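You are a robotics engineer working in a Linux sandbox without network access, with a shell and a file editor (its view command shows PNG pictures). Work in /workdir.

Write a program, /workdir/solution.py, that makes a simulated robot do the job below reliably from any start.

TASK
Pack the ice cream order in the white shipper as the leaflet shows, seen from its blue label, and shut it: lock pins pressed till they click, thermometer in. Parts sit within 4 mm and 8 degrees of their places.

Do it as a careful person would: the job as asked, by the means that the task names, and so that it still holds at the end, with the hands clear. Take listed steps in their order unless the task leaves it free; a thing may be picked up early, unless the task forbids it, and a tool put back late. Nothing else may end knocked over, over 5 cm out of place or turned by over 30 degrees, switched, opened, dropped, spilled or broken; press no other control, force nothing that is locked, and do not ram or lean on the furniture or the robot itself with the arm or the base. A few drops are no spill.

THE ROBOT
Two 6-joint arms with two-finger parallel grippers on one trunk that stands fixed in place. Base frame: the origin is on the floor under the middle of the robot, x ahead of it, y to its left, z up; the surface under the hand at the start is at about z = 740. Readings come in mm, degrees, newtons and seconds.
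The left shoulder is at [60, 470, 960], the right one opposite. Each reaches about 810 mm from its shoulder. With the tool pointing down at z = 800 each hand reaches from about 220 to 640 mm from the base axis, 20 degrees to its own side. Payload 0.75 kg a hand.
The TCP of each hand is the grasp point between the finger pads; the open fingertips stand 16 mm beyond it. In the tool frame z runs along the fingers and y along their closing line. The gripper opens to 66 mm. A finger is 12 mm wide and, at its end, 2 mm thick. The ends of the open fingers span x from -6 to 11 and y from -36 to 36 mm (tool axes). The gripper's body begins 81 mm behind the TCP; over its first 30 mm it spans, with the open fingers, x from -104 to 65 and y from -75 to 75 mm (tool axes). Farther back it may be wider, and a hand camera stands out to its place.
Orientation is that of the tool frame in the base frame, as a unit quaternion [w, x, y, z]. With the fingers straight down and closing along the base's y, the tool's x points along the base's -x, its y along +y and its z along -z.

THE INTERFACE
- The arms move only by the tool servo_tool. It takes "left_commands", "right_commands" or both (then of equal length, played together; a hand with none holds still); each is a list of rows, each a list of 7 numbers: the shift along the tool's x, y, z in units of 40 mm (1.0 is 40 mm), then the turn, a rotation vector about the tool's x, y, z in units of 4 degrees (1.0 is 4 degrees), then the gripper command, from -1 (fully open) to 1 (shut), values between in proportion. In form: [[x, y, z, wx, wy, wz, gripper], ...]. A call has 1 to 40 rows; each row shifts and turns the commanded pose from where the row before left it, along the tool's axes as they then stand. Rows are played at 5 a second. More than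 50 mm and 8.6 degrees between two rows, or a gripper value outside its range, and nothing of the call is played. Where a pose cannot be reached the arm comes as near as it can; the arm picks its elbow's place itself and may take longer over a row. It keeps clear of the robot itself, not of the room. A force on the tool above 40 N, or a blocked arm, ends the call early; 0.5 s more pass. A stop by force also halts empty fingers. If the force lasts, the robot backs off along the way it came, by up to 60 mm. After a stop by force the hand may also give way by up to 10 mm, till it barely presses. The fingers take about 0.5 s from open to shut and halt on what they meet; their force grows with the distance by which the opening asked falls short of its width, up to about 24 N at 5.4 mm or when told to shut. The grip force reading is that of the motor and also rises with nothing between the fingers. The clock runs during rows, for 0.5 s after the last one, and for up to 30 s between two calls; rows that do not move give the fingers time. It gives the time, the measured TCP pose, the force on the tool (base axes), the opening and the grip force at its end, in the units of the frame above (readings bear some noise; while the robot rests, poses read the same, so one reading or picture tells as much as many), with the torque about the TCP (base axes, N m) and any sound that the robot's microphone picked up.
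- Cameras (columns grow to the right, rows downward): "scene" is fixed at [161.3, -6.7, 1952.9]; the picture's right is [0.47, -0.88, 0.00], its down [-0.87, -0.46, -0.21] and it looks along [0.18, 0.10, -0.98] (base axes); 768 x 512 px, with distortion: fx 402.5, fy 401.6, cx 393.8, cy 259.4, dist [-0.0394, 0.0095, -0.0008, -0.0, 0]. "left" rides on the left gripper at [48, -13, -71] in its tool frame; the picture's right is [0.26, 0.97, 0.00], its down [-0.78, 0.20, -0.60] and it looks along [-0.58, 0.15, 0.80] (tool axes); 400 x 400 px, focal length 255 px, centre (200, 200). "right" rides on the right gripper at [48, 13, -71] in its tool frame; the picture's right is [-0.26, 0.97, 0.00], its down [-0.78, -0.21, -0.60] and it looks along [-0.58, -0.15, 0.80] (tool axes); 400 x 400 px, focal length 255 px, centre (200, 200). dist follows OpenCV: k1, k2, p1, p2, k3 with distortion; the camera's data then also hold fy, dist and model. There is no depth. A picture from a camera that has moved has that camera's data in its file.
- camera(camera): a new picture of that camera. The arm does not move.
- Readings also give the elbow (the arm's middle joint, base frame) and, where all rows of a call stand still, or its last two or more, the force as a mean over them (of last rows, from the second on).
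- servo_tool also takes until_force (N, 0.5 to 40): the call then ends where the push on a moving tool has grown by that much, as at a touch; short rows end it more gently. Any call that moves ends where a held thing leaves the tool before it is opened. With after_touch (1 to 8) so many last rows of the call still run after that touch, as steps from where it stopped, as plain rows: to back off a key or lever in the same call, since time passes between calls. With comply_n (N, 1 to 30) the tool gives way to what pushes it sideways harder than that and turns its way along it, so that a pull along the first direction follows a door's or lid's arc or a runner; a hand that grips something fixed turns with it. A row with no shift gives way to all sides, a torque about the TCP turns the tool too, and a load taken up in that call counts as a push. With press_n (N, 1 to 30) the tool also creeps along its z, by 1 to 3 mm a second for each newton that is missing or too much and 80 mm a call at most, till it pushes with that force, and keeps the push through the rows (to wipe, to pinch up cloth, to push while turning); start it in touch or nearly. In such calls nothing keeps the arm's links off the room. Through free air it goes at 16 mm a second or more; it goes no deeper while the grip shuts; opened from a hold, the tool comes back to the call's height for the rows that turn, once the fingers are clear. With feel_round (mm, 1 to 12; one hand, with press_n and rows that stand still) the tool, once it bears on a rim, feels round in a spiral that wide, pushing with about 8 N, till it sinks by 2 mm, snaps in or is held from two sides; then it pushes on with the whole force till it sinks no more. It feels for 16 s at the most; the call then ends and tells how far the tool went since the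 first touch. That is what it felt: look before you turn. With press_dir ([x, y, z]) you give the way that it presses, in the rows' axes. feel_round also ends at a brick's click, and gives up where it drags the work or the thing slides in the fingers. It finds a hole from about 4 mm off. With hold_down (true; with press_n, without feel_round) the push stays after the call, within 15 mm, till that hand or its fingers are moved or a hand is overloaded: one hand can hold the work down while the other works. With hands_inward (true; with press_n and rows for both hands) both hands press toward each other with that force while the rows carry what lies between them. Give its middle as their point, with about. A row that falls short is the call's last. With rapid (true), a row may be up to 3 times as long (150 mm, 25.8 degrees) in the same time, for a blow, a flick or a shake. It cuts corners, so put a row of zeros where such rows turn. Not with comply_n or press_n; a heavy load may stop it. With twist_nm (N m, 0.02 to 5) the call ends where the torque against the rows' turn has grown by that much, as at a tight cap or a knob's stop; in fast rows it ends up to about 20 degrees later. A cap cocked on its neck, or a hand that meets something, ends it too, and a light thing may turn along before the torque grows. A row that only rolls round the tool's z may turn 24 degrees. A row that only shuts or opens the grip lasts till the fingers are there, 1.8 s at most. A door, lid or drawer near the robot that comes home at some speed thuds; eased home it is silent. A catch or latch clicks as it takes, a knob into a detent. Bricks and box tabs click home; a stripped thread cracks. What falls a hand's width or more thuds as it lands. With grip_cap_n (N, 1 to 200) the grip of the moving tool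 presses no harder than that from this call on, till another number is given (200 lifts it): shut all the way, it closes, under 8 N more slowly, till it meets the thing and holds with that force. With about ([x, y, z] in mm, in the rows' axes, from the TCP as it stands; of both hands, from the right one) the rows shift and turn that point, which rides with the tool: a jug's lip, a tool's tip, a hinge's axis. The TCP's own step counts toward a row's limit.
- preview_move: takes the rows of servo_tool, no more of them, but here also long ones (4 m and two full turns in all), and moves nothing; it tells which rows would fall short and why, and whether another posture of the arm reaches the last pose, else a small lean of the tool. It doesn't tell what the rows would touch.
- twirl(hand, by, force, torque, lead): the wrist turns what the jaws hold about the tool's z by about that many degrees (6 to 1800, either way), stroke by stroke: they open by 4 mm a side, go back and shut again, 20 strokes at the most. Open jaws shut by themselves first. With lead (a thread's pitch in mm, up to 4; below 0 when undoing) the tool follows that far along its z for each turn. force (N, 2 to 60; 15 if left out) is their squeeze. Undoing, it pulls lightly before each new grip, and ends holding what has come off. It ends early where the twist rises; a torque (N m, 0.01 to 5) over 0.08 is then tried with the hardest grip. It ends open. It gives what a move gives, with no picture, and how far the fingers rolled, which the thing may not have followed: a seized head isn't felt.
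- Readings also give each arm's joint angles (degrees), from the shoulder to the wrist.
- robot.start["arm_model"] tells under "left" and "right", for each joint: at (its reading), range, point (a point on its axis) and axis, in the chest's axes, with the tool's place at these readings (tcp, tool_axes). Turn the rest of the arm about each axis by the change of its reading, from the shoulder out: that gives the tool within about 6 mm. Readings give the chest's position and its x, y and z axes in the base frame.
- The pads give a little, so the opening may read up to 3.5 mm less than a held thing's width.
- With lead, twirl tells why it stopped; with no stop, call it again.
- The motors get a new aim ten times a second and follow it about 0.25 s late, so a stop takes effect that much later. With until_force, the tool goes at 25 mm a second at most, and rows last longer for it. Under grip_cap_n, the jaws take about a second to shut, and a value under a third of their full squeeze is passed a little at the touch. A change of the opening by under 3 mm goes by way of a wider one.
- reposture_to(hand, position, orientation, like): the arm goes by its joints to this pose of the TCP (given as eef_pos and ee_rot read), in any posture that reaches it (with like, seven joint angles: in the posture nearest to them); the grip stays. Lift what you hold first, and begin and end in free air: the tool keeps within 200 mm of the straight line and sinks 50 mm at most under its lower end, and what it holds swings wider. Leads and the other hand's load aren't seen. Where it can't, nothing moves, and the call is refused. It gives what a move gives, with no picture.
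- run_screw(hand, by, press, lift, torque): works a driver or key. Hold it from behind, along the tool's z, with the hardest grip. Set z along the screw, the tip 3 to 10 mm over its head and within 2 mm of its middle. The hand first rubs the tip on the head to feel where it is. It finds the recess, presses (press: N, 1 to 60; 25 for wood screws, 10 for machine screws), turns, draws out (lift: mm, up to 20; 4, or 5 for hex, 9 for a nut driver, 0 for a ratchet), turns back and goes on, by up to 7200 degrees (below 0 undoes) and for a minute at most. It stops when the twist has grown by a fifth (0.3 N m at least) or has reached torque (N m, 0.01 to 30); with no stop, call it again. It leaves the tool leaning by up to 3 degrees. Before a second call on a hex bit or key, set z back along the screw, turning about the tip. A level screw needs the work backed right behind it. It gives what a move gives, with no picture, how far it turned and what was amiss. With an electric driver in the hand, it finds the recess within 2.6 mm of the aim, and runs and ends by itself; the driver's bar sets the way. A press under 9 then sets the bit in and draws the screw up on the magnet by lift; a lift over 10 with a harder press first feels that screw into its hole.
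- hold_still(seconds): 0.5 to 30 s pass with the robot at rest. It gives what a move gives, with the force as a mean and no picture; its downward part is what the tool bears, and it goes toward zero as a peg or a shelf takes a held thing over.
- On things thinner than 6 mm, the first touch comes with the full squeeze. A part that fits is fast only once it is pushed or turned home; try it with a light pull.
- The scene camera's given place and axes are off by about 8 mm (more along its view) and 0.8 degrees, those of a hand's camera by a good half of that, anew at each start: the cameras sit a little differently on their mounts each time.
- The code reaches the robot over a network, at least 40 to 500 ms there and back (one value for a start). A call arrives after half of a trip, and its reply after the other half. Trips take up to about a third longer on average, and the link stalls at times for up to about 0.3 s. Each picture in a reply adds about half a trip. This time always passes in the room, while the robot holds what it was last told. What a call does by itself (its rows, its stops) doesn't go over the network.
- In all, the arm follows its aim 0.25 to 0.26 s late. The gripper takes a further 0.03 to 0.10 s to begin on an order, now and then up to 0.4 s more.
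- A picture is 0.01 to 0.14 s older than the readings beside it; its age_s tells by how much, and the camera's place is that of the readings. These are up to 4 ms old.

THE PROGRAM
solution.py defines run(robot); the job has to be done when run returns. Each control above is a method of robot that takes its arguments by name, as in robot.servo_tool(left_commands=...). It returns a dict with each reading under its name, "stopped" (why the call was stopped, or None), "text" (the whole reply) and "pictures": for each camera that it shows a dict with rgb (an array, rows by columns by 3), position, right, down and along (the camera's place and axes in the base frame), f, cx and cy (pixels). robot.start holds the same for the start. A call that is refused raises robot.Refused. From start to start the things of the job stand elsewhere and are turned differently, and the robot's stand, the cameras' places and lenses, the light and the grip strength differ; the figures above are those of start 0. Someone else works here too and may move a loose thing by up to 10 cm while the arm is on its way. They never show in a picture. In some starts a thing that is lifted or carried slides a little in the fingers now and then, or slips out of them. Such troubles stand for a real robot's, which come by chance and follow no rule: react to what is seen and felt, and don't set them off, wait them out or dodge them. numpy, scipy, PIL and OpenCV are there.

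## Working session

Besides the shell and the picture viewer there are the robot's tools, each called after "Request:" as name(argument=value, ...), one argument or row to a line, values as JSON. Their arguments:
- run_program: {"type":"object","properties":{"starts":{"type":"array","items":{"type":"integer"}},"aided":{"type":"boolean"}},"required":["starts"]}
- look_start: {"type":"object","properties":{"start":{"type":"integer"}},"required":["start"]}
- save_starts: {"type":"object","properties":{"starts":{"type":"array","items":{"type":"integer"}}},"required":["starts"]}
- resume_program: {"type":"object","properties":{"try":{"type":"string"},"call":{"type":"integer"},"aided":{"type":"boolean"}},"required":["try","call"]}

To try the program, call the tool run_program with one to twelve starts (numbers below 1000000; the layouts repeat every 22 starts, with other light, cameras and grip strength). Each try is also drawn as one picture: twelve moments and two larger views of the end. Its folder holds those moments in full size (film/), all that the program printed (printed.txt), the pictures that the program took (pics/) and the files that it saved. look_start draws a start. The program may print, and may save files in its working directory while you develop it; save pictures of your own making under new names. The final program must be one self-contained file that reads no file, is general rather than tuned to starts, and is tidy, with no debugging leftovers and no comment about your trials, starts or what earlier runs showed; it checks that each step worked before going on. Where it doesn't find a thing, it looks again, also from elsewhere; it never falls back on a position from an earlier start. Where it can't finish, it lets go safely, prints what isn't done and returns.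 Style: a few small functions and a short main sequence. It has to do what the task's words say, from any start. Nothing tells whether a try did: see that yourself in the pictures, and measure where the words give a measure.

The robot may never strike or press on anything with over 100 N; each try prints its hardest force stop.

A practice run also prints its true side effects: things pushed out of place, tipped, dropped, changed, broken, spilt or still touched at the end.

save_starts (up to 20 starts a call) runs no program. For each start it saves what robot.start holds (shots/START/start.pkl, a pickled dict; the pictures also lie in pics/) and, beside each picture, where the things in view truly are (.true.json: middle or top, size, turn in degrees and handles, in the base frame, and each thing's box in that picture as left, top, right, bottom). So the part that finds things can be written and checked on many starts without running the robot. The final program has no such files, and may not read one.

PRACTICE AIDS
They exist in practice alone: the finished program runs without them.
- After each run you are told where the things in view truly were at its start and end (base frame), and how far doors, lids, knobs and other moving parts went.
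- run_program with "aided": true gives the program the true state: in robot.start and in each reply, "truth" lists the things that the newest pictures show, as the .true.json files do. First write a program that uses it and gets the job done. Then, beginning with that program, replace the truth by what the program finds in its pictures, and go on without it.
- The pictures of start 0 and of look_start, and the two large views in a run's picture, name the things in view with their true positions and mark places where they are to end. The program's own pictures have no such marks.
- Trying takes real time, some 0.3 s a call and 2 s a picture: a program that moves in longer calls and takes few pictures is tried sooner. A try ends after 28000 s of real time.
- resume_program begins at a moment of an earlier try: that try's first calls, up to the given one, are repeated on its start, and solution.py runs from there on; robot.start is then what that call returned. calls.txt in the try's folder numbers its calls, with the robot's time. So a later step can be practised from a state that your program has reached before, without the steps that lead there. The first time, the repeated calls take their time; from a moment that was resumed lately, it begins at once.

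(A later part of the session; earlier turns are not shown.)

```bash
cd /workdir; cat src/a_geometry.py src/d_belief.py src/g_world.py
```

```text
"""Packs the ice cream order into the shipper and shuts it.

One Kalman filter holds the errors of both arms and all cameras and the pose of every thing.
It is fed by fitting the things' known edges to the pictures. Each part is fetched, measured
in the hand, set into its seat and checked there. Lengths are in mm and angles in degrees.
"""
import collections
import contextlib
import functools
import itertools
from dataclasses import dataclass, field

import cv2
import numpy as np
from numpy.linalg import inv, norm
from scipy.spatial import cKDTree
from scipy.spatial.transform import Rotation

# ---------------------------------------------------------------- geometry

X, Y, Z = range(3)
BOTH = (1, -1)
TABLE = 740.0
BACK = 740.0  # the table beyond this x is left to the leaflet
RANDOM = np.random.default_rng(0)


class Trouble(Exception):
    """A step did not work out."""


class Unreachable(Trouble):
    """No arm can move a thing as things stand."""


def at(x=0.0, y=0.0, z=0.0):
    """The pose, or poses, of a shift."""
    shift = np.stack(np.broadcast_arrays(x, y, z), -1)
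    pose = np.zeros(shift.shape[:-1] + (4, 4)) + np.eye(4)
    pose[..., :3, 3] = shift
    return pose


def about(axis, angle):
    """The pose, or poses, of a turn about a coordinate axis."""
    angle, i, j = np.radians(angle), (axis + 1) % 3, (axis + 2) % 3
    pose = np.zeros(np.shape(angle) + (4, 4)) + np.eye(4)
    pose[..., i, i] = pose[..., j, j] = np.cos(angle)
    pose[..., j, i], pose[..., i, j] = np.sin(angle), -np.sin(angle)
    return pose


def to_pose(step):
    """The pose of a shift and a rotation vector."""
    pose = at(*step[:3])
    pose[:3, :3] = cv2.Rodrigues(np.radians(step[3:]))[0]
    return pose


def to_step(pose):
    turn = Rotation.from_matrix(pose[..., :3, :3]).as_rotvec(degrees=True)
    return np.concatenate([pose[..., :3, 3], turn], -1)


def carry(pose, points):
    """Points given in a frame, or in each of many frames, as seen from outside it."""
    moved = np.asarray(points, float) @ np.swapaxes(pose[..., :3, :3], -1, -2)
    return moved + (pose[..., None, :3, 3] if np.ndim(points) > 1 else pose[..., :3, 3])


def unit(vectors):
    return vectors / np.maximum(norm(vectors, axis=-1, keepdims=True), 1e-9)


def between(start, end, stride, swing=4.0):
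    """Poses along the straight way after start, up to and with end."""
    step = to_step(inv(start) @ end)
    count = int(max(norm(step[:3]) / stride, norm(step[3:]) / swing)) + 1
    return np.array([start @ to_pose(step * (k + 1) / count) for k in range(count)])


def grid(*axes):
    """All combinations of the values, one in each row."""
    return np.stack(np.meshgrid(*axes, indexing="ij"), -1).reshape(-1, len(axes)).astype(float)


# ---------------------------------------------------------------- the arms' kinematics

SHOULDER = np.array([60.0, 470.0, 960.0])
ELBOW, FOREARM, HAND = np.array([59.55, 0.0, 300.0]), 300.0, 199.7
JOINT_AXES = (Z, Y, Y, Z, Y, Z)
JOINT_LOW = np.array([-170, -90, 25, -150, 10, -172])
JOINT_HIGH = np.array([170, 68, 148, 150, 123, 172])


def link_frames(side, joints):
    """The frame after each joint; the last is the tool's. side is 1 on the left, else -1."""
    q = np.moveaxis(np.asarray(joints, float), -1, 0)
    steps = (at(*SHOULDER * [1, side, 1]) @ about(Z, -side * q[0]), about(Y, q[1]),
             at(*ELBOW) @ about(Y, q[2]), about(Z, -side * q[3]),
             at(z=FOREARM) @ about(Y, q[4]), about(Z, -side * q[5]) @ at(z=HAND))
    return list(itertools.accumulate(steps, np.matmul))


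def tool_pose(side, joints):
    return link_frames(side, joints)[-1]


def solve_joints(side, poses):
    """Joint angles for tool poses, elbow up; NaN where a pose is too far."""
    wrist = carry(poses, [0, 0, -HAND]) - SHOULDER * [1, side, 1]
    x, y, z = np.moveaxis(wrist, -1, 0)
    span, upper = norm(wrist, axis=-1), norm(ELBOW)
    with np.errstate(invalid="ignore"):
        rise = np.arccos((upper ** 2 + span ** 2 - FOREARM ** 2) / (2 * upper * span))
        bend = np.arccos((span ** 2 - upper ** 2 - FOREARM ** 2) / (2 * upper * FOREARM))
    crank = np.arctan2(ELBOW[X], ELBOW[Z])
    waist, shoulder, elbow = np.degrees(
        [np.arctan2(y, x), np.arctan2(np.hypot(x, y), z) - rise - crank, bend + crank])
    rest = about(Y, -shoulder - elbow) @ about(Z, -waist) @ poses
    roll, pitch, spin = np.degrees([np.arctan2(rest[..., Y, Z], rest[..., X, Z]),
                                    np.arccos(np.clip(rest[..., Z, Z], -1, 1)),
                                    np.arctan2(rest[..., Z, Y], -rest[..., Z, X])])
    return np.stack([-side * waist, shoulder, elbow, -side * roll, pitch, -side * spin], -1)


# ---------------------------------------------------------------- what is believed

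class Belief:
    """The mean and covariance of everything uncertain."""

    def __init__(self):
        self.mean, self.cov, self.sigmas = np.zeros(0), np.zeros((0, 0)), []

    def add(self, sigmas):
        slot = slice(len(self.mean), len(self.mean) + len(sigmas))
        self.mean, self.cov = np.pad(self.mean, (0, len(sigmas))), np.pad(self.cov, (0, len(sigmas)))
        self.sigmas.append((slot, sigmas))
        self.reset(slot, sigmas)
        return slot

    def forget(self):
        for slot, sigmas in self.sigmas:
            self.reset(slot, sigmas)

    def reset(self, slot, sigmas):
        self.mean[slot] = self.cov[slot] = self.cov[:, slot] = 0
        self.widen(slot, sigmas)

    def widen(self, slot, sigmas, axes=np.eye(6)):
        self.cov[slot, slot] += axes @ np.diag(np.square(sigmas) + 1e-6) @ axes.T

    def root(self, used):
        """A matrix that turns unit noise into likely changes, as far as they touch the used entries."""
        return np.linalg.solve(np.linalg.cholesky(self.cov[np.ix_(used, used)]), self.cov[used]).T


def turning(pose, axis):
    """The twist, about the base's origin, of a degree's turn about an axis of the pose."""
    (x, y, z), (a, b, c) = pose[:3, 3], np.radians(pose[:3, axis])
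    return np.array([y * c - z * b, z * a - x * c, x * b - y * a, a, b, c])


class Body:
    """A frame with an uncertain pose that rides on its parent, if it has one."""

    def __init__(self, belief, parent=None, local=np.eye(4), sigmas=(0,) * 6):
        self.belief, self.parent, self.base = belief, parent, local
        self.slot = belief.add(sigmas)

    @property
    def local(self):
        return self.base @ to_pose(self.belief.mean[self.slot])

    @property
    def pose(self):
        return self.parent.pose @ self.local if self.parent else self.local

    def twists(self):
        """How each entry of the belief moves this body."""
        twists = self.parent.twists() if self.parent else np.zeros((6, len(self.belief.mean)))
        pose, own = self.pose, twists[:, self.slot]
        own[:3, :3], own[:, 3:] = pose[:3, :3], np.transpose([turning(pose, axis) for axis in (X, Y, Z)])
        return twists

    def put(self, pose, parent=None):
        """Forgets what was known and believes this pose in the base frame."""
        self.parent, self.base = parent, inv(parent.pose) @ pose if parent else pose
        self.belief.reset(self.slot, np.zeros(6))

    def doubt(self, sigmas, frame):
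        """Grows less sure of the pose, along and about the axes of the frame."""
        frame, axes = inv(self.pose) @ frame, np.zeros((6, 6))
        axes[:3, :3] = axes[3:, 3:] = frame[:3, :3]
        axes[:3, 3:] = np.transpose([turning(frame, axis)[:3] for axis in (X, Y, Z)])
        self.belief.widen(self.slot, sigmas, axes)


class Thing(Body):
    """A body that can be seen."""

    def __init__(self, belief, name, kind):
        super().__init__(belief)
        self.name, self.kind, self.shape = name, kind, kind.shape
        self.found, self.misses, self.clicked, self.home, self.heading = False, 0, False, None, np.zeros(3)

    @property
    def middle(self):
        return carry(self.pose, self.shape.middle)

    def loosen(self, shift, turn, tip=0.0):
        """Allows that the thing has slid and turned on its support, and has tipped."""
        self.doubt([shift, shift, tip / 2, tip, tip, turn], at(*self.middle))


# ---------------------------------------------------------------- the table and what is on it

class Terrain:
    """A map of the heights of shapes on the table."""
    CORNER, SIZE = np.array([100, -900]), np.array([900, 2000])

    def __init__(self, parts):
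        heights = np.zeros(self.SIZE[::-1], np.uint8)
        solids = [carry(pose, solid.corners) for shape, pose in parts for solid in shape.solids]
        for corners in sorted(solids, key=lambda corners: corners[:, Z].max()):
            outline = cv2.convexHull((corners[:, :2] - self.CORNER).round().astype(np.int32))
            cv2.fillConvexPoly(heights, outline, int(np.clip(corners[:, Z].max() - TABLE + 0.5, 0, 255)))
        self.grown = {0: heights}

    def height(self, points, margin=0):
        """The greatest height within the margin of each point."""
        if margin not in self.grown:
            disc = cv2.getStructuringElement(cv2.MORPH_ELLIPSE, (2 * margin + 1,) * 2)
            self.grown[margin] = cv2.dilate(self.grown[0], disc)
        x, y = np.moveaxis(np.clip(points[..., :2] - self.CORNER + 0.5, 0, self.SIZE - 1).astype(int), -1, 0)
        return TABLE + self.grown[margin][y, x]

    def gap(self, points, margin):
        """How far each set of points stays above everything within the margin."""
        return (points[..., Z] - self.height(points, margin)).min(-1)


@dataclass(eq=False)
class Place:
    """Where a thing of a kind may rest, on a host or on the table.

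    depth is the length of the way in, entry its stations, and drop the height at which it ends.
    """
    kind: Kind
    host: Thing
    local: np.ndarray
    depth: float
    entry: tuple = ()
    drop: float = -2.0
    leeway: float = 3.3

    @property
    def pose(self):
        return self.host.pose @ self.local if self.host else self.local

    def misfit(self, pose):
        """How far a thing with this pose is from the place, and by what angle."""
        offset, middle = inv(self.pose) @ pose, self.kind.shape.middle
        cosine = offset[Z, Z] if self.kind.spins == ROUND else min(offset[Z, Z], abs(offset[X, X]))
        return norm(carry(offset, middle) - middle), np.degrees(np.arccos(np.clip(cosine, -1, 1)))

    def holds(self, thing, lenience=1.0):
        distance, angle = self.misfit(thing.pose)
        note("misfit", thing.name, distance, angle)  #D
        return max(distance, angle / 1.8) < self.leeway * lenience


def divider_entry(kind):
    """A divider goes in with one end first; that end is butted against its groove before the other comes down."""
    slant = about(Y, np.degrees(5 / kind.shape.high[X]))
    return at(z=44), at(-2, 0, 35) @ slant, at(-2, 0, 28) @ slant, at(2.5, 0, 28) @ slant, at(2, 0, 18)


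# A brick passes the shipper's rim on the inside, then follows the wall down past the inner frame.
BRICK_ENTRY = at(0, -2, 84), at(0, -2, 57), at(0, 1.3, 21)


def leaflet(shipper, lid):
    """The seats of each of the leaflet's steps. The label is on the shipper's -y side, so -x is its left."""
    return [[Place(LONG, shipper, at(z=18), 40, divider_entry(LONG))],
            [Place(SHORT, shipper, at(33 * s, 0, 18) @ about(Z, 90), 40, divider_entry(SHORT)) for s in BOTH],
            [Place(CUPS[flavour], shipper, at(x, 33.5 * s, 18), 44)
             for flavour, x in (("strawberry", -66.5), ("chocolate", 0), ("pistachio", 66.5)) for s in BOTH],
            [Place(BRICK, shipper, about(Z, yaw) @ at(0, y, 18), 79, BRICK_ENTRY, drop=3)
             for yaw, y in ((0, 88.5), (180, 88.5), (-90, 121.5), (90, 121.5))],
            [Place(LID, shipper, at(z=85), 15)],
            [Place(PIN, shipper, at(169 * s, 0, 70), 27, drop=1, leeway=11) for s in BOTH],
            [Place(THERMOMETER, lid, at(z=11.5), 44.5, drop=1)]]


class World:
    def __init__(self, robot):
        self.robot, self.belief, self.things = robot, Belief(), []
        self.left, self.right = self.arms = [Arm(robot, self.belief, *arm) for arm in (("left", 1), ("right", -1))]
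        self.left.other, self.right.other = self.right, self.left
        picture = robot.start["pictures"]["scene"]
        stand = camera_pose(*(picture[key] for key in ("position", "right", "down", "along")))
        self.scene = Body(self.belief, None, stand, (8, 8, 18, 0.7, 0.7, 0.7))
        self.shipper, self.lid = self.add("shipper", SHIPPER), self.add("lid", LID)
        self.rack, self.tray = self.add("divider rack", RACK), self.add("brick tray", TRAY)
        self.dividers = [self.add("long divider", LONG)] + [self.add("short divider", SHORT) for _ in BOTH]
        self.bricks = [self.add("ice brick", BRICK) for _ in TRAY_SLOTS]
        self.cups = [self.add(flavour + " cup", kind) for flavour, kind in CUPS.items() for _ in BOTH]
        self.pins = [self.add("lock pin", PIN) for _ in BOTH]
        self.thermometer = self.add("thermometer", THERMOMETER)
        self.steps = leaflet(self.shipper, self.lid)
        self.seats = sum(self.steps, [])
        self.room, self.berth, self.reserved = None, None, []
        self.demand = PLAIN  # the share of edges that have to match for an arm's errors to count as learnt

    def add(self, name, kind):
        self.things.append(Thing(self.belief, name, kind))
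        return self.things[-1]

    def known(self):
        return [thing for thing in self.things if thing.found and getattr(thing.parent, "found", True)]

    def open_seats(self, among=None):
        return [seat for seat in among or self.seats if all(thing.home is not seat for thing in self.things)]

    def parts(self, *but):
        return [(thing.shape, thing.pose) for thing in self.known() if thing not in but]

    def terrain(self, *but):
        return Terrain(self.parts(self.left.held, self.right.held, *but))

    def picture(self, arm=None, masked=True):
        """A view from an arm's camera, or else from the scene camera."""
        name, camera = (arm.name, arm.camera) if arm else ("scene", self.scene)
        screens = arm.parts()[:2] + arm.other.parts() if arm else self.left.parts() + self.right.parts()
        return View(self.robot.camera(camera=name)["pictures"][name], camera, screens * masked)

    def look(self, arm=None):
        """Takes a picture and fits all that it shows, the most telling things first."""
        view = self.picture(arm)
        counts = {thing: Marks(view, thing.shape, thing.pose, self.parts(thing)).count for thing in self.known()}
        for thing in sorted(counts, key=lambda thing: (thing.parent in self.arms, -counts[thing])):
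            if counts[thing] >= FEW:
                covered = thing is self.shipper and self.lid.parent
                view.shares[thing] = fit(view, thing, self.parts(thing), 0.85 if covered else MATCH)
        if self.lid.parent is self.shipper and view.shows(self.lid):
            view.shares[self.shipper] = view.shares[self.lid]
        for thing in view.shares:
            thing.misses = 0 if view.shows(thing) else thing.misses + (view.shows(thing, MISS) is False)
        seen(self, view)  #D
        return view
```

```bash
cd /workdir; cat src/e_vision.py src/c_kinds.py
```

```text
# ---------------------------------------------------------------- seeing

COLOURS = {  # hue, leeway of hue, least and most saturation, least and most brightness
    "white": (0, 999, -1, 0.28, 0.42, 2), "dark": (0, 999, -1, 0.3, -1, 0.55),
    "blue": (218, 14, 0.35, 2, 0.1, 2), "ice": (200, 12, 0.3, 2, 0.2, 2),
    "card": (30, 9, 0.45, 2, 0.1, 2), "pink": (340, 17, 0.18, 0.68, 0.25, 2),
    "brown": (16, 9, 0.35, 2, 0.08, 0.75), "green": (100, 30, 0.25, 2, 0.1, 2),
    "red": (0, 9, 0.55, 2, 0.2, 2)}
WAYS = 8  # directions of edges that are told apart
MATCH = 0.55  # the share of its edges that shows a thing to be there
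PLAIN = 0.78  # a share that leaves no doubt
MISS = 0.35  # a share below this shows it to be gone
FEW = 8  # fewer points than this tell nothing


def within(values, low, high, soft):
    return np.clip(np.minimum(values - low, high - values) / soft + 0.5, 0, 1)


@dataclass
class Tripod:
    """Stands in for a camera that has moved on since its picture."""
    pose: np.ndarray

    def twists(self):
        return 0.0


class View:
    """A picture freed of distortion, with maps of its edges and colours and of what the arms cover."""

    def __init__(self, picture, camera, screens):
        f = picture["f"]
        self.lens = np.array([[f, 0, picture["cx"] - 0.5], [0, picture.get("fy", f), picture["cy"] - 0.5], [0, 0, 1]])
        rgb = np.ascontiguousarray(picture["rgb"], np.float32)
        if "dist" in picture:
            rgb = cv2.undistort(rgb, self.lens, np.array(picture["dist"], float))
        self.image, self.size = cv2.GaussianBlur(rgb, (0, 0), 0.6), np.array(rgb.shape[1::-1])
        self.camera, self.pose, self.shares, self._cues = camera, camera.pose, {}, {}
        covered = np.pad(np.zeros(self.size[::-1] - 2, np.uint8), 1, constant_values=1)
        for shape, pose in screens:
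            self.paint(covered, shape, pose)
        self.clear = cv2.dilate(covered, np.ones((7, 7), np.uint8)) == 0

    def shows(self, thing, least=MATCH):
        """Whether the thing was found where it was believed to be, or None if it is not in view."""
        share = self.shares.get(thing)
        return None if share is None else bool(share >= least)

    def project(self, points):
        seen = carry(inv(self.pose), points) @ self.lens.T
        return seen[..., :2] / np.maximum(seen[..., 2:], 1e-3)

    def paint(self, canvas, shape, pose):
        """Fills the shape's silhouette."""
        for solid in shape.solids:
            corners = carry(inv(self.pose) @ pose, solid.corners)
            front, back = corners[corners[:, Z] >= 3], corners[corners[:, Z] < 3]
            cuts = [a + (b - a) * (a[Z] - 3) / (a[Z] - b[Z]) for a in front for b in back]
            if len(front):
                spots = self.project(carry(self.pose, np.vstack([front, *cuts])))
                cv2.fillConvexPoly(canvas, cv2.convexHull(spots.round().astype(np.int32)), 1)

    def pixels(self, spots):
        u, v = np.moveaxis(np.clip(spots + 0.5, 0, self.size - 1).astype(np.int32), -1, 0)
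        return v, u

    def cues(self, reach):
        """Maps that tell, in per cent, whether an edge of each direction, or each colour, is within reach."""
        if reach not in self._cues:
            if reach < 0:
                cues = np.array([(100 * layer).astype(np.uint8) for layer in (*self._edge_maps(), *self._colour_maps())])
            else:
                disc = cv2.getStructuringElement(cv2.MORPH_ELLIPSE, (2 * reach + 1,) * 2)
                cues = np.array([cv2.GaussianBlur(cv2.dilate(layer, disc), (0, 0), reach / 2 + 0.6)
                                 for layer in self.cues(-1)], np.int8)
                cues[:WAYS] -= (cues[:WAYS].mean(0) * 0.4 + 0.5).astype(np.int8)
            self._cues[reach] = cues * self.clear
        return self._cues[reach]

    def discount(self, parts):
        """Takes out of the cues what the known shapes explain."""
        self._cues = {}
        cues, explained = self.cues(-1), np.zeros((WAYS, *self.clear.shape), np.uint8)
        for shape, pose in parts:
            marks, inside = Marks(self, shape, pose, [], 3000), np.zeros_like(explained[0])
            spots = self.pixels(self.project(carry(pose, marks.points[:marks.count])))
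            for turn in (-1, 0, 1):
                explained[((marks.layers[:marks.count] + turn) % WAYS, *spots)] = 1
            self.paint(inside, shape, pose)
            inside = self.clear & (inside > 0)
            if inside.any():
                tints = cues[WAYS:, inside]
                cues[WAYS:, inside] = tints * (1 - np.median(tints, 1, keepdims=True) / 100)
        for layer, edges in zip(cues, explained):
            layer[cv2.dilate(edges, np.ones((5, 5), np.uint8)) > 0] //= 3

    def _edge_maps(self):
        gx, gy = (cv2.Sobel(self.image, -1, *way) / 8 for way in ((1, 0), (0, 1)))
        xx, xy, yy = (np.einsum("ijk,ijk->ij", a, b) for a, b in ((gx, gx), (gx, gy), (gy, gy)))
        for angle in np.arange(WAYS) * np.pi / WAYS:
            c, s = float(np.cos(angle)), float(np.sin(angle))
            share = (c * c * xx + 2 * c * s * xy + s * s * yy) / (xx + yy + 12)
            yield share * share * share

    def _colour_maps(self):
        hue, saturation, value = cv2.split(cv2.cvtColor(self.image / 255, cv2.COLOR_RGB2HSV))
        for middle, leeway, s0, s1, v0, v1 in COLOURS.values():
            off = abs(hue - middle)
            yield (within(np.minimum(off, 360 - off), -99, leeway, 5)
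                   * within(saturation, s0, s1, 0.1) * within(value, v0, v1, 0.1))

    def rate(self, spots, marks, reach):
        """How well the marks would suit the picture at these spots, or at each set of spots."""
        return self.cues(reach)[(marks.layers, *self.pixels(spots))] @ marks.weights / 100

    def nearest_edges(self, spots, normals, reach):
        """The way along each normal to the likeliest edge, and how distinct that is."""
        steps = np.arange(-reach - 1.5, reach + 1.6, 0.5)
        probes = spots[:, None] + normals[:, None] * steps[:, None]
        aside = normals[:, None, ::-1] * [1.5, -1.5]
        profile = sum(cv2.remap(self.image, (probes + k * aside).astype(np.float32), None, cv2.INTER_LINEAR,
                                borderMode=cv2.BORDER_REPLICATE) for k in (-1, 0, 1)) / 3
        rise = norm(profile[:, 2:] - profile[:, :-2], axis=2)
        before, here, after, steps = rise[:, :-2], rise[:, 1:-1], rise[:, 2:], steps[2:-2]
        merit = ((here > before) & (here >= after) & (here > 3.5)) * np.sqrt(np.minimum(here, 40))
        best = np.arange(len(spots)), (merit * np.exp(-np.square(steps / reach))).argmax(1)
        before, here, after = before[best], here[best], after[best]
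        fine = np.clip(0.25 * (before - after) / np.minimum(before - 2 * here + after, -1e-6), -0.5, 0.5)
        return steps[best[1]] + fine, (merit[best] > 0) * np.minimum(here / 20, 1)


class Marks:
    """Points of a shape that a view should show: first points on edges, then coloured ones."""

    def __init__(self, view, shape, pose, screens=None, most=400):
        eye = carry(inv(pose), view.pose[:3, 3])
        facing = ((eye - shape.points)[:, None] * shape.sides).sum(2) > 0
        edge = np.flatnonzero(np.where(shape.sharp, facing.any(1), facing[:, 0] != facing[:, 1]))
        points = carry(pose, shape.points[edge])
        along = view.project(points + shape.tangents[edge] @ pose[:3, :3].T) - view.project(points)
        need = shape.ranks[edge] / np.minimum(norm(along, axis=1) * shape.lengths[edge] / 3 + 1e-9, 1)
        keep = np.argsort(need)[:(need < 1).sum()]
        keep = keep[self._shown(view, shape, pose, shape.points[edge[keep]], screens)]
        spots, normals, keep = view.project(points[keep]), unit(along[keep])[:, ::-1] * [1, -1], keep[:most]
        self.count, self.normals = len(keep), normals[:most]
        one, other = cKDTree(spots).query_pairs(4.5, output_type="ndarray").T
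        rivals = ((abs((normals[one] * normals[other]).sum(1)) > 0.9)
                  & (abs((normals[one] * (spots[one] - spots[other])).sum(1)) > 1))
        self.crowded = np.isin(np.arange(self.count), np.r_[one[rivals], other[rivals]])
        skin = np.flatnonzero(((unit(eye - shape.skin) * shape.skin_normals).sum(1) > 0.3) & (shape.skin_colours != ""))
        skin = skin[self._shown(view, shape, pose, shape.skin[skin], screens)]
        patches = [skin[shape.skin_colours[skin] == colour][:20] for colour in COLOURS]
        sizes = np.array([len(patch) for patch in patches])
        ways = np.round(np.arctan2(*self.normals.T[::-1]) / np.pi * WAYS).astype(int) % WAYS
        self.points = np.vstack([shape.points[edge[keep]], shape.skin[np.concatenate(patches)]])
        self.layers = np.r_[ways, np.repeat(WAYS + np.arange(len(COLOURS)), sizes)]
        rarity = np.bincount(ways, minlength=WAYS)[ways] ** -0.5
        self.weights = np.r_[rarity / rarity.sum(), 1 / (np.repeat(sizes, sizes) * (sizes > 0).sum())]

    def tint(self, view, pose, undecided):
        """The share of the coloured points that show their colour, unless they are few; white and dark always pass."""
        layers, points = self.layers[self.count:], carry(pose, self.points[self.count:])
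        shares = np.where(layers < WAYS + 2, 1, view.cues(-1)[(layers, *view.pixels(view.project(points)))] / 100)
        return shares.mean() if len(shares) >= FEW else undecided

    @staticmethod
    def _shown(view, shape, pose, points, screens):
        shown = np.ones(len(points), bool)
        if screens is not None:
            shown = view.clear[view.pixels(view.project(carry(pose, points)))]
        for screen, place, margin in [(shape, pose, -0.15 - shape.rounding)] + [(*other, 0.4) for other in screens or ()]:
            if shown.any():
                back = inv(place)
                shown[shown] = ~screen.hides(carry(back, view.pose[:3, 3]), carry(back @ pose, points[shown]), margin)
        return shown


def pixel_slopes(view, points):
    """How the points' pixels move with each entry of a twist."""
    seen = carry(inv(view.pose), points)
    slopes = (np.eye(2, 3) - (seen[:, :2] / seen[:, 2:])[..., None] * [0, 0, 1]) @ view.pose[:3, :3].T
    slopes *= view.lens[0, 0] / seen[:, Z, None, None]
    return np.concatenate([slopes, np.cross(points[:, None], slopes)], 2)


def likeliest_change(view, marks, spots, slopes):
    """Searches, from coarse to fine, the change (in sigmas) that lays the marks on the picture."""
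    _, sizes, ways = np.linalg.svd(slopes.reshape(2 * len(spots), -1), full_matrices=False)
    sizes /= np.sqrt(len(spots))
    if sizes[0] < 0.6:
        return np.zeros(slopes.shape[-1])
    ways, sizes = ways[sizes > 0.2], sizes[sizes > 0.2]
    moves = (slopes @ ways.T).reshape(-1, len(sizes)).T
    reaches = [reach for reach in (5, 2) if sizes[0] > reach] + [0, 0]
    count = int(np.clip(4 * np.prod(np.maximum(1, 5 * sizes / (reaches[0] + 2))), 300, 20000))
    tries = RANDOM.normal(0, 1.3, (count, len(sizes)))
    for reach in reaches:
        scores = view.rate(spots + (tries @ moves).reshape(len(tries), -1, 2), marks, reach)
        best = tries[np.argsort(0.004 * np.square(tries).sum(1) - scores)[:30]]
        jitter = RANDOM.normal(0, np.minimum(0.7, (reach + 1) / 2 / sizes), (20 + 10 * reach, *best.shape))
        tries = np.vstack([best, *(best + jitter)])
    return best[0] @ ways


def fit(view, thing, screens, least):
    """Lays the thing's edges on the picture and, if they and its colour match well enough, learns from that.

    Gives the share of the edges that match, or None if too little of the thing is in view to tell.
    """
    belief, prior = thing.belief, thing.belief.mean

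    def assume(mean):
        belief.mean = mean
        view.pose = view.camera.pose
        return thing.pose

    marks = Marks(view, thing.shape, assume(prior), screens, 120)
    if marks.count < FEW:
        return None
    twists = thing.twists() - view.camera.twists()
    root = belief.root(np.flatnonzero(abs(twists).sum(0) > 1e-6))
    twists = twists @ root
    points = carry(thing.pose, marks.points)
    change = likeliest_change(view, marks, view.project(points), pixel_slopes(view, points) @ twists)
    marks = Marks(view, thing.shape, assume(prior + root @ change), screens)
    share = 0.0
    for reach in (3, 2, 1.5, 1.5) * (marks.count >= FEW):
        points = carry(assume(prior + root @ change), marks.points[:marks.count])
        leeway = 0.7 + 0.3 * view.lens[0, 0] / np.median(norm(points - view.pose[:3, 3], axis=1))
        offsets, distinct = view.nearest_edges(view.project(points), marks.normals, reach * leeway)
        slopes = np.einsum("ij,ijk->ik", marks.normals, pixel_slopes(view, points)) @ twists
        wanted, trust = offsets + slopes @ change, thing.kind.trust * np.where(marks.crowded, 0.15, 1) / leeway ** 2
        for _ in range(4):
            weights = trust * distinct / (1 + np.square((wanted - slopes @ change) * 3 / reach / leeway))
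            sureness = np.eye(len(change)) + slopes.T * weights @ slopes
            change = np.linalg.solve(sureness, slopes.T @ (weights * wanted))
        share = np.mean((abs(wanted - slopes @ change) < leeway) & (distinct > 0)) / (1 - 0.35 * np.mean(distinct == 0))
    share *= min(marks.tint(view, thing.pose, 1) / 0.25, 1)
    if share >= least:
        belief.cov += root @ (inv(sureness) - np.eye(len(change))) @ root.T
        prior = prior + root @ change
    assume(prior)
    return share if share >= least or marks.count >= 2 * FEW else None


def rate_poses(views, shape, poses, reach):
    """How well a shape suits the pictures at each of many similar poses."""
    total, seen = np.zeros(len(poses)), np.zeros(len(poses))
    typical = poses[len(poses) // 2]
    for view in views:
        if view.clear[view.pixels(view.project(carry(poses, shape.middle)))].any():
            marks = Marks(view, shape, typical, most=50 if reach else 120)
            spots = view.project(carry(poses, marks.points))
            total += view.rate(spots, marks, reach) / marks.weights.sum()
            seen += view.clear[view.pixels(spots[:, ::4])].mean(1)
    return total / (seen + 0.5)


def hunt(views, shape, groups, freedom=(1, 1, 0, 0, 0, 1)):
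    """The best few poses, best first, as (rating, pose), refined from groups of similar poses."""
    def best_of(poses, reach):
        ratings = rate_poses(views, shape, poses, reach)
        return ratings.max(), poses[ratings.argmax()]

    def nearby(pose, stride):
        shift, turn = np.split((RANDOM.normal(0, stride, (300, 6)) * freedom).T, 2)
        (roll, pitch, yaw), middle = turn * 50 / shape.radius, at(*carry(pose, shape.middle))
        return at(*shift) @ middle @ about(X, roll) @ about(Y, pitch) @ about(Z, yaw) @ inv(middle) @ pose

    finds = [best_of(poses, 5) for poses in groups if len(poses)]
    for reach, stride, count in ((2, 3 + shape.radius / 25, 40), (2, 3 + shape.radius / 60, 24), (0, 3, 12), (0, 1, 9)):
        finds.sort(key=lambda find: -find[0])
        finds = [best_of(nearby(pose, stride), reach) for _, pose in finds[:count]]
    return sorted(finds, key=lambda find: -find[0])


# ---------------------------------------------------------------- kinds of things

OPEN, SLACK = 66.0, 15.0


@dataclass
class Grasp:
    """The tool's pose in a thing's frame, the width held, a cost, and how much wider the fingers are at first."""
    pose: np.ndarray
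    width: float
    cost: float = 0.0
    slack: float = SLACK


def grasps(spot, beyond, width, leans, yaws=(0,), cost=lambda lean: 0.0):
    """Grasps from above whose fingertips reach a little beyond a spot, at several leans."""
    return [Grasp(at(*spot) @ about(Z, yaw) @ about(Y, 180 - lean) @ at(*[0, 0, beyond] - FINGERTIP), width, cost(lean))
            for lean in leans for yaw in yaws]


@dataclass(eq=False)
class Kind:
    """A kind of thing.

    spins are the turns that leave it the same, stances the ways it may be found on a surface, rests the ways
    it may be left there, and sockets its places in the rack. trust tells how exact its edges are, and tips
    by how much it may stand askew.
    """
    shape: Shape
    spins: tuple = (0,)
    grasps: list = field(default_factory=list)
    stances: tuple = (np.eye(4),)
    rests: tuple = (np.eye(4),)
    sockets: tuple = ()
    weight: float = 0.0
    trust: float = 0.7
    tips: float = 3.0


ROUND = tuple(range(0, 360, 15))
LEANS = (-50, -40, -30, -20, -10, 0, 10, 20, 30, 40, 45, 50)
STEEP = (180, *(lean * s for lean in (70, 90, 110, 130, 135, 140) for s in BOTH))


def cup_kind(colour):
    """A cup is held by its rim; one that has toppled is also held by its waist, and turned over in steps."""
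    solids = [drum(0, 3, 22.1, 22.39), drum(3, 42, 22.39, 26.1, colour), drum(42, 52.1, 27.1, 27.1, colour)]
    stances = np.eye(4), at(-26, 0, 22) @ about(Y, 83.3), at(z=52.1) @ about(Y, 180)
    choices = grasps((0, 0, 46), 7, 54, LEANS) + grasps((0, 0, 24), 3, 48.5, STEEP, cost=lambda _: 2)
    return Kind(Shape(solids, rounding=0.15), ROUND, choices, stances, stances[:2], weight=0.7)


def divider_kind(shape, hold, sockets):
    return Kind(shape, (0, 180), grasps((hold, 0, 30), 8, 4, LEANS[3:10]),
                (np.eye(4), at(0, 20, 2) @ about(X, 90)), (), sockets)


def peg_kind(solids, sockets, standing):
    """A stem under a head. It is best held so aslant that the hand's camera sees the stem."""
    (radius, _, neck), top = solids[-1].corners[0], solids[-1].corners[-1, Z]
    rests = at(-(neck + top) / 2, 0, radius) @ about(Y, 90), at(z=top) @ about(Y, 180)
    choices = grasps((0, 0, (neck + top) / 2), 5, 2 * radius, (-45, *LEANS, *STEEP),
                     cost=lambda lean: np.clip((radius + 8 - lean) / 10, 0, 3) * (lean > -60))
    choices += grasps((0, 0, 12), 6, np.ptp(solids[0].corners[:, X]), (-160, 160, 180), cost=lambda _: 3)
    return Kind(Shape(solids, rounding=0.18), ROUND, choices, (np.eye(4),) * standing + rests, rests,
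                tuple(at(*socket) @ at(z=-neck) for socket in sockets))


SHIPPER = Kind(shipper_shape(), tips=0, grasps=[
    grasp for s in BOTH for grasp in grasps((0, 108 * s, 72), 10, 18, LEANS[4:9], yaws=(0, 180))
    + grasps((141 * s, 48, 72), 10, 18, LEANS[4:9], yaws=(90, 270))
    + grasps((141 * s, -48, 72), 10, 18, LEANS[4:9], yaws=(90, 270))])
LID = Kind(lid_shape(), (0, 180), grasps((0, 0, 47), 6, 44, LEANS[3:9]), weight=1.2)
RACK = Kind(rack_shape(), trust=0.25, tips=0)
TRAY = Kind(tray_shape(), trust=0.12, tips=0)
LONG = divider_kind(divider_shape(104, (-33, 33), (20, 40)), 0, RACK_SLOTS[:1])
SHORT = divider_kind(divider_shape(71, (0,), (0, 20)), -26, RACK_SLOTS[1:])
CUPS = {"strawberry": cup_kind("pink"), "chocolate": cup_kind("brown"), "pistachio": cup_kind("green")}
BRICK = Kind(Shape([block(-74.6, 74.6, -8.6, 8.6, 0.4, 81.6, "ice")]), (0, 180),
             [grasp for x in (0, -15, -30, -45) for grasp in grasps((x, 0, 74), 6, 18, LEANS[3:], cost=lambda _: x * x / 250)],
             (np.eye(4), at(0, 41, 9) @ about(X, 90)), weight=2.1)
PIN = peg_kind([drum(0, 4, 2.2, 3.67), drum(4, 27, 3.67, 3.67, "red"), drum(27, 47, 9.88, 9.88, "red")], PIN_SOCKETS, True)
THERMOMETER = peg_kind([drum(0, 44.5, 2.5, 2.5), drum(44.5, 58.3, 18.92, 18.92)], [DIAL_SOCKET], False)
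PEGS = (PIN, THERMOMETER)
PRESSES = grasps((4, 0, 48.5), 0, 0, LEANS[6:])
```

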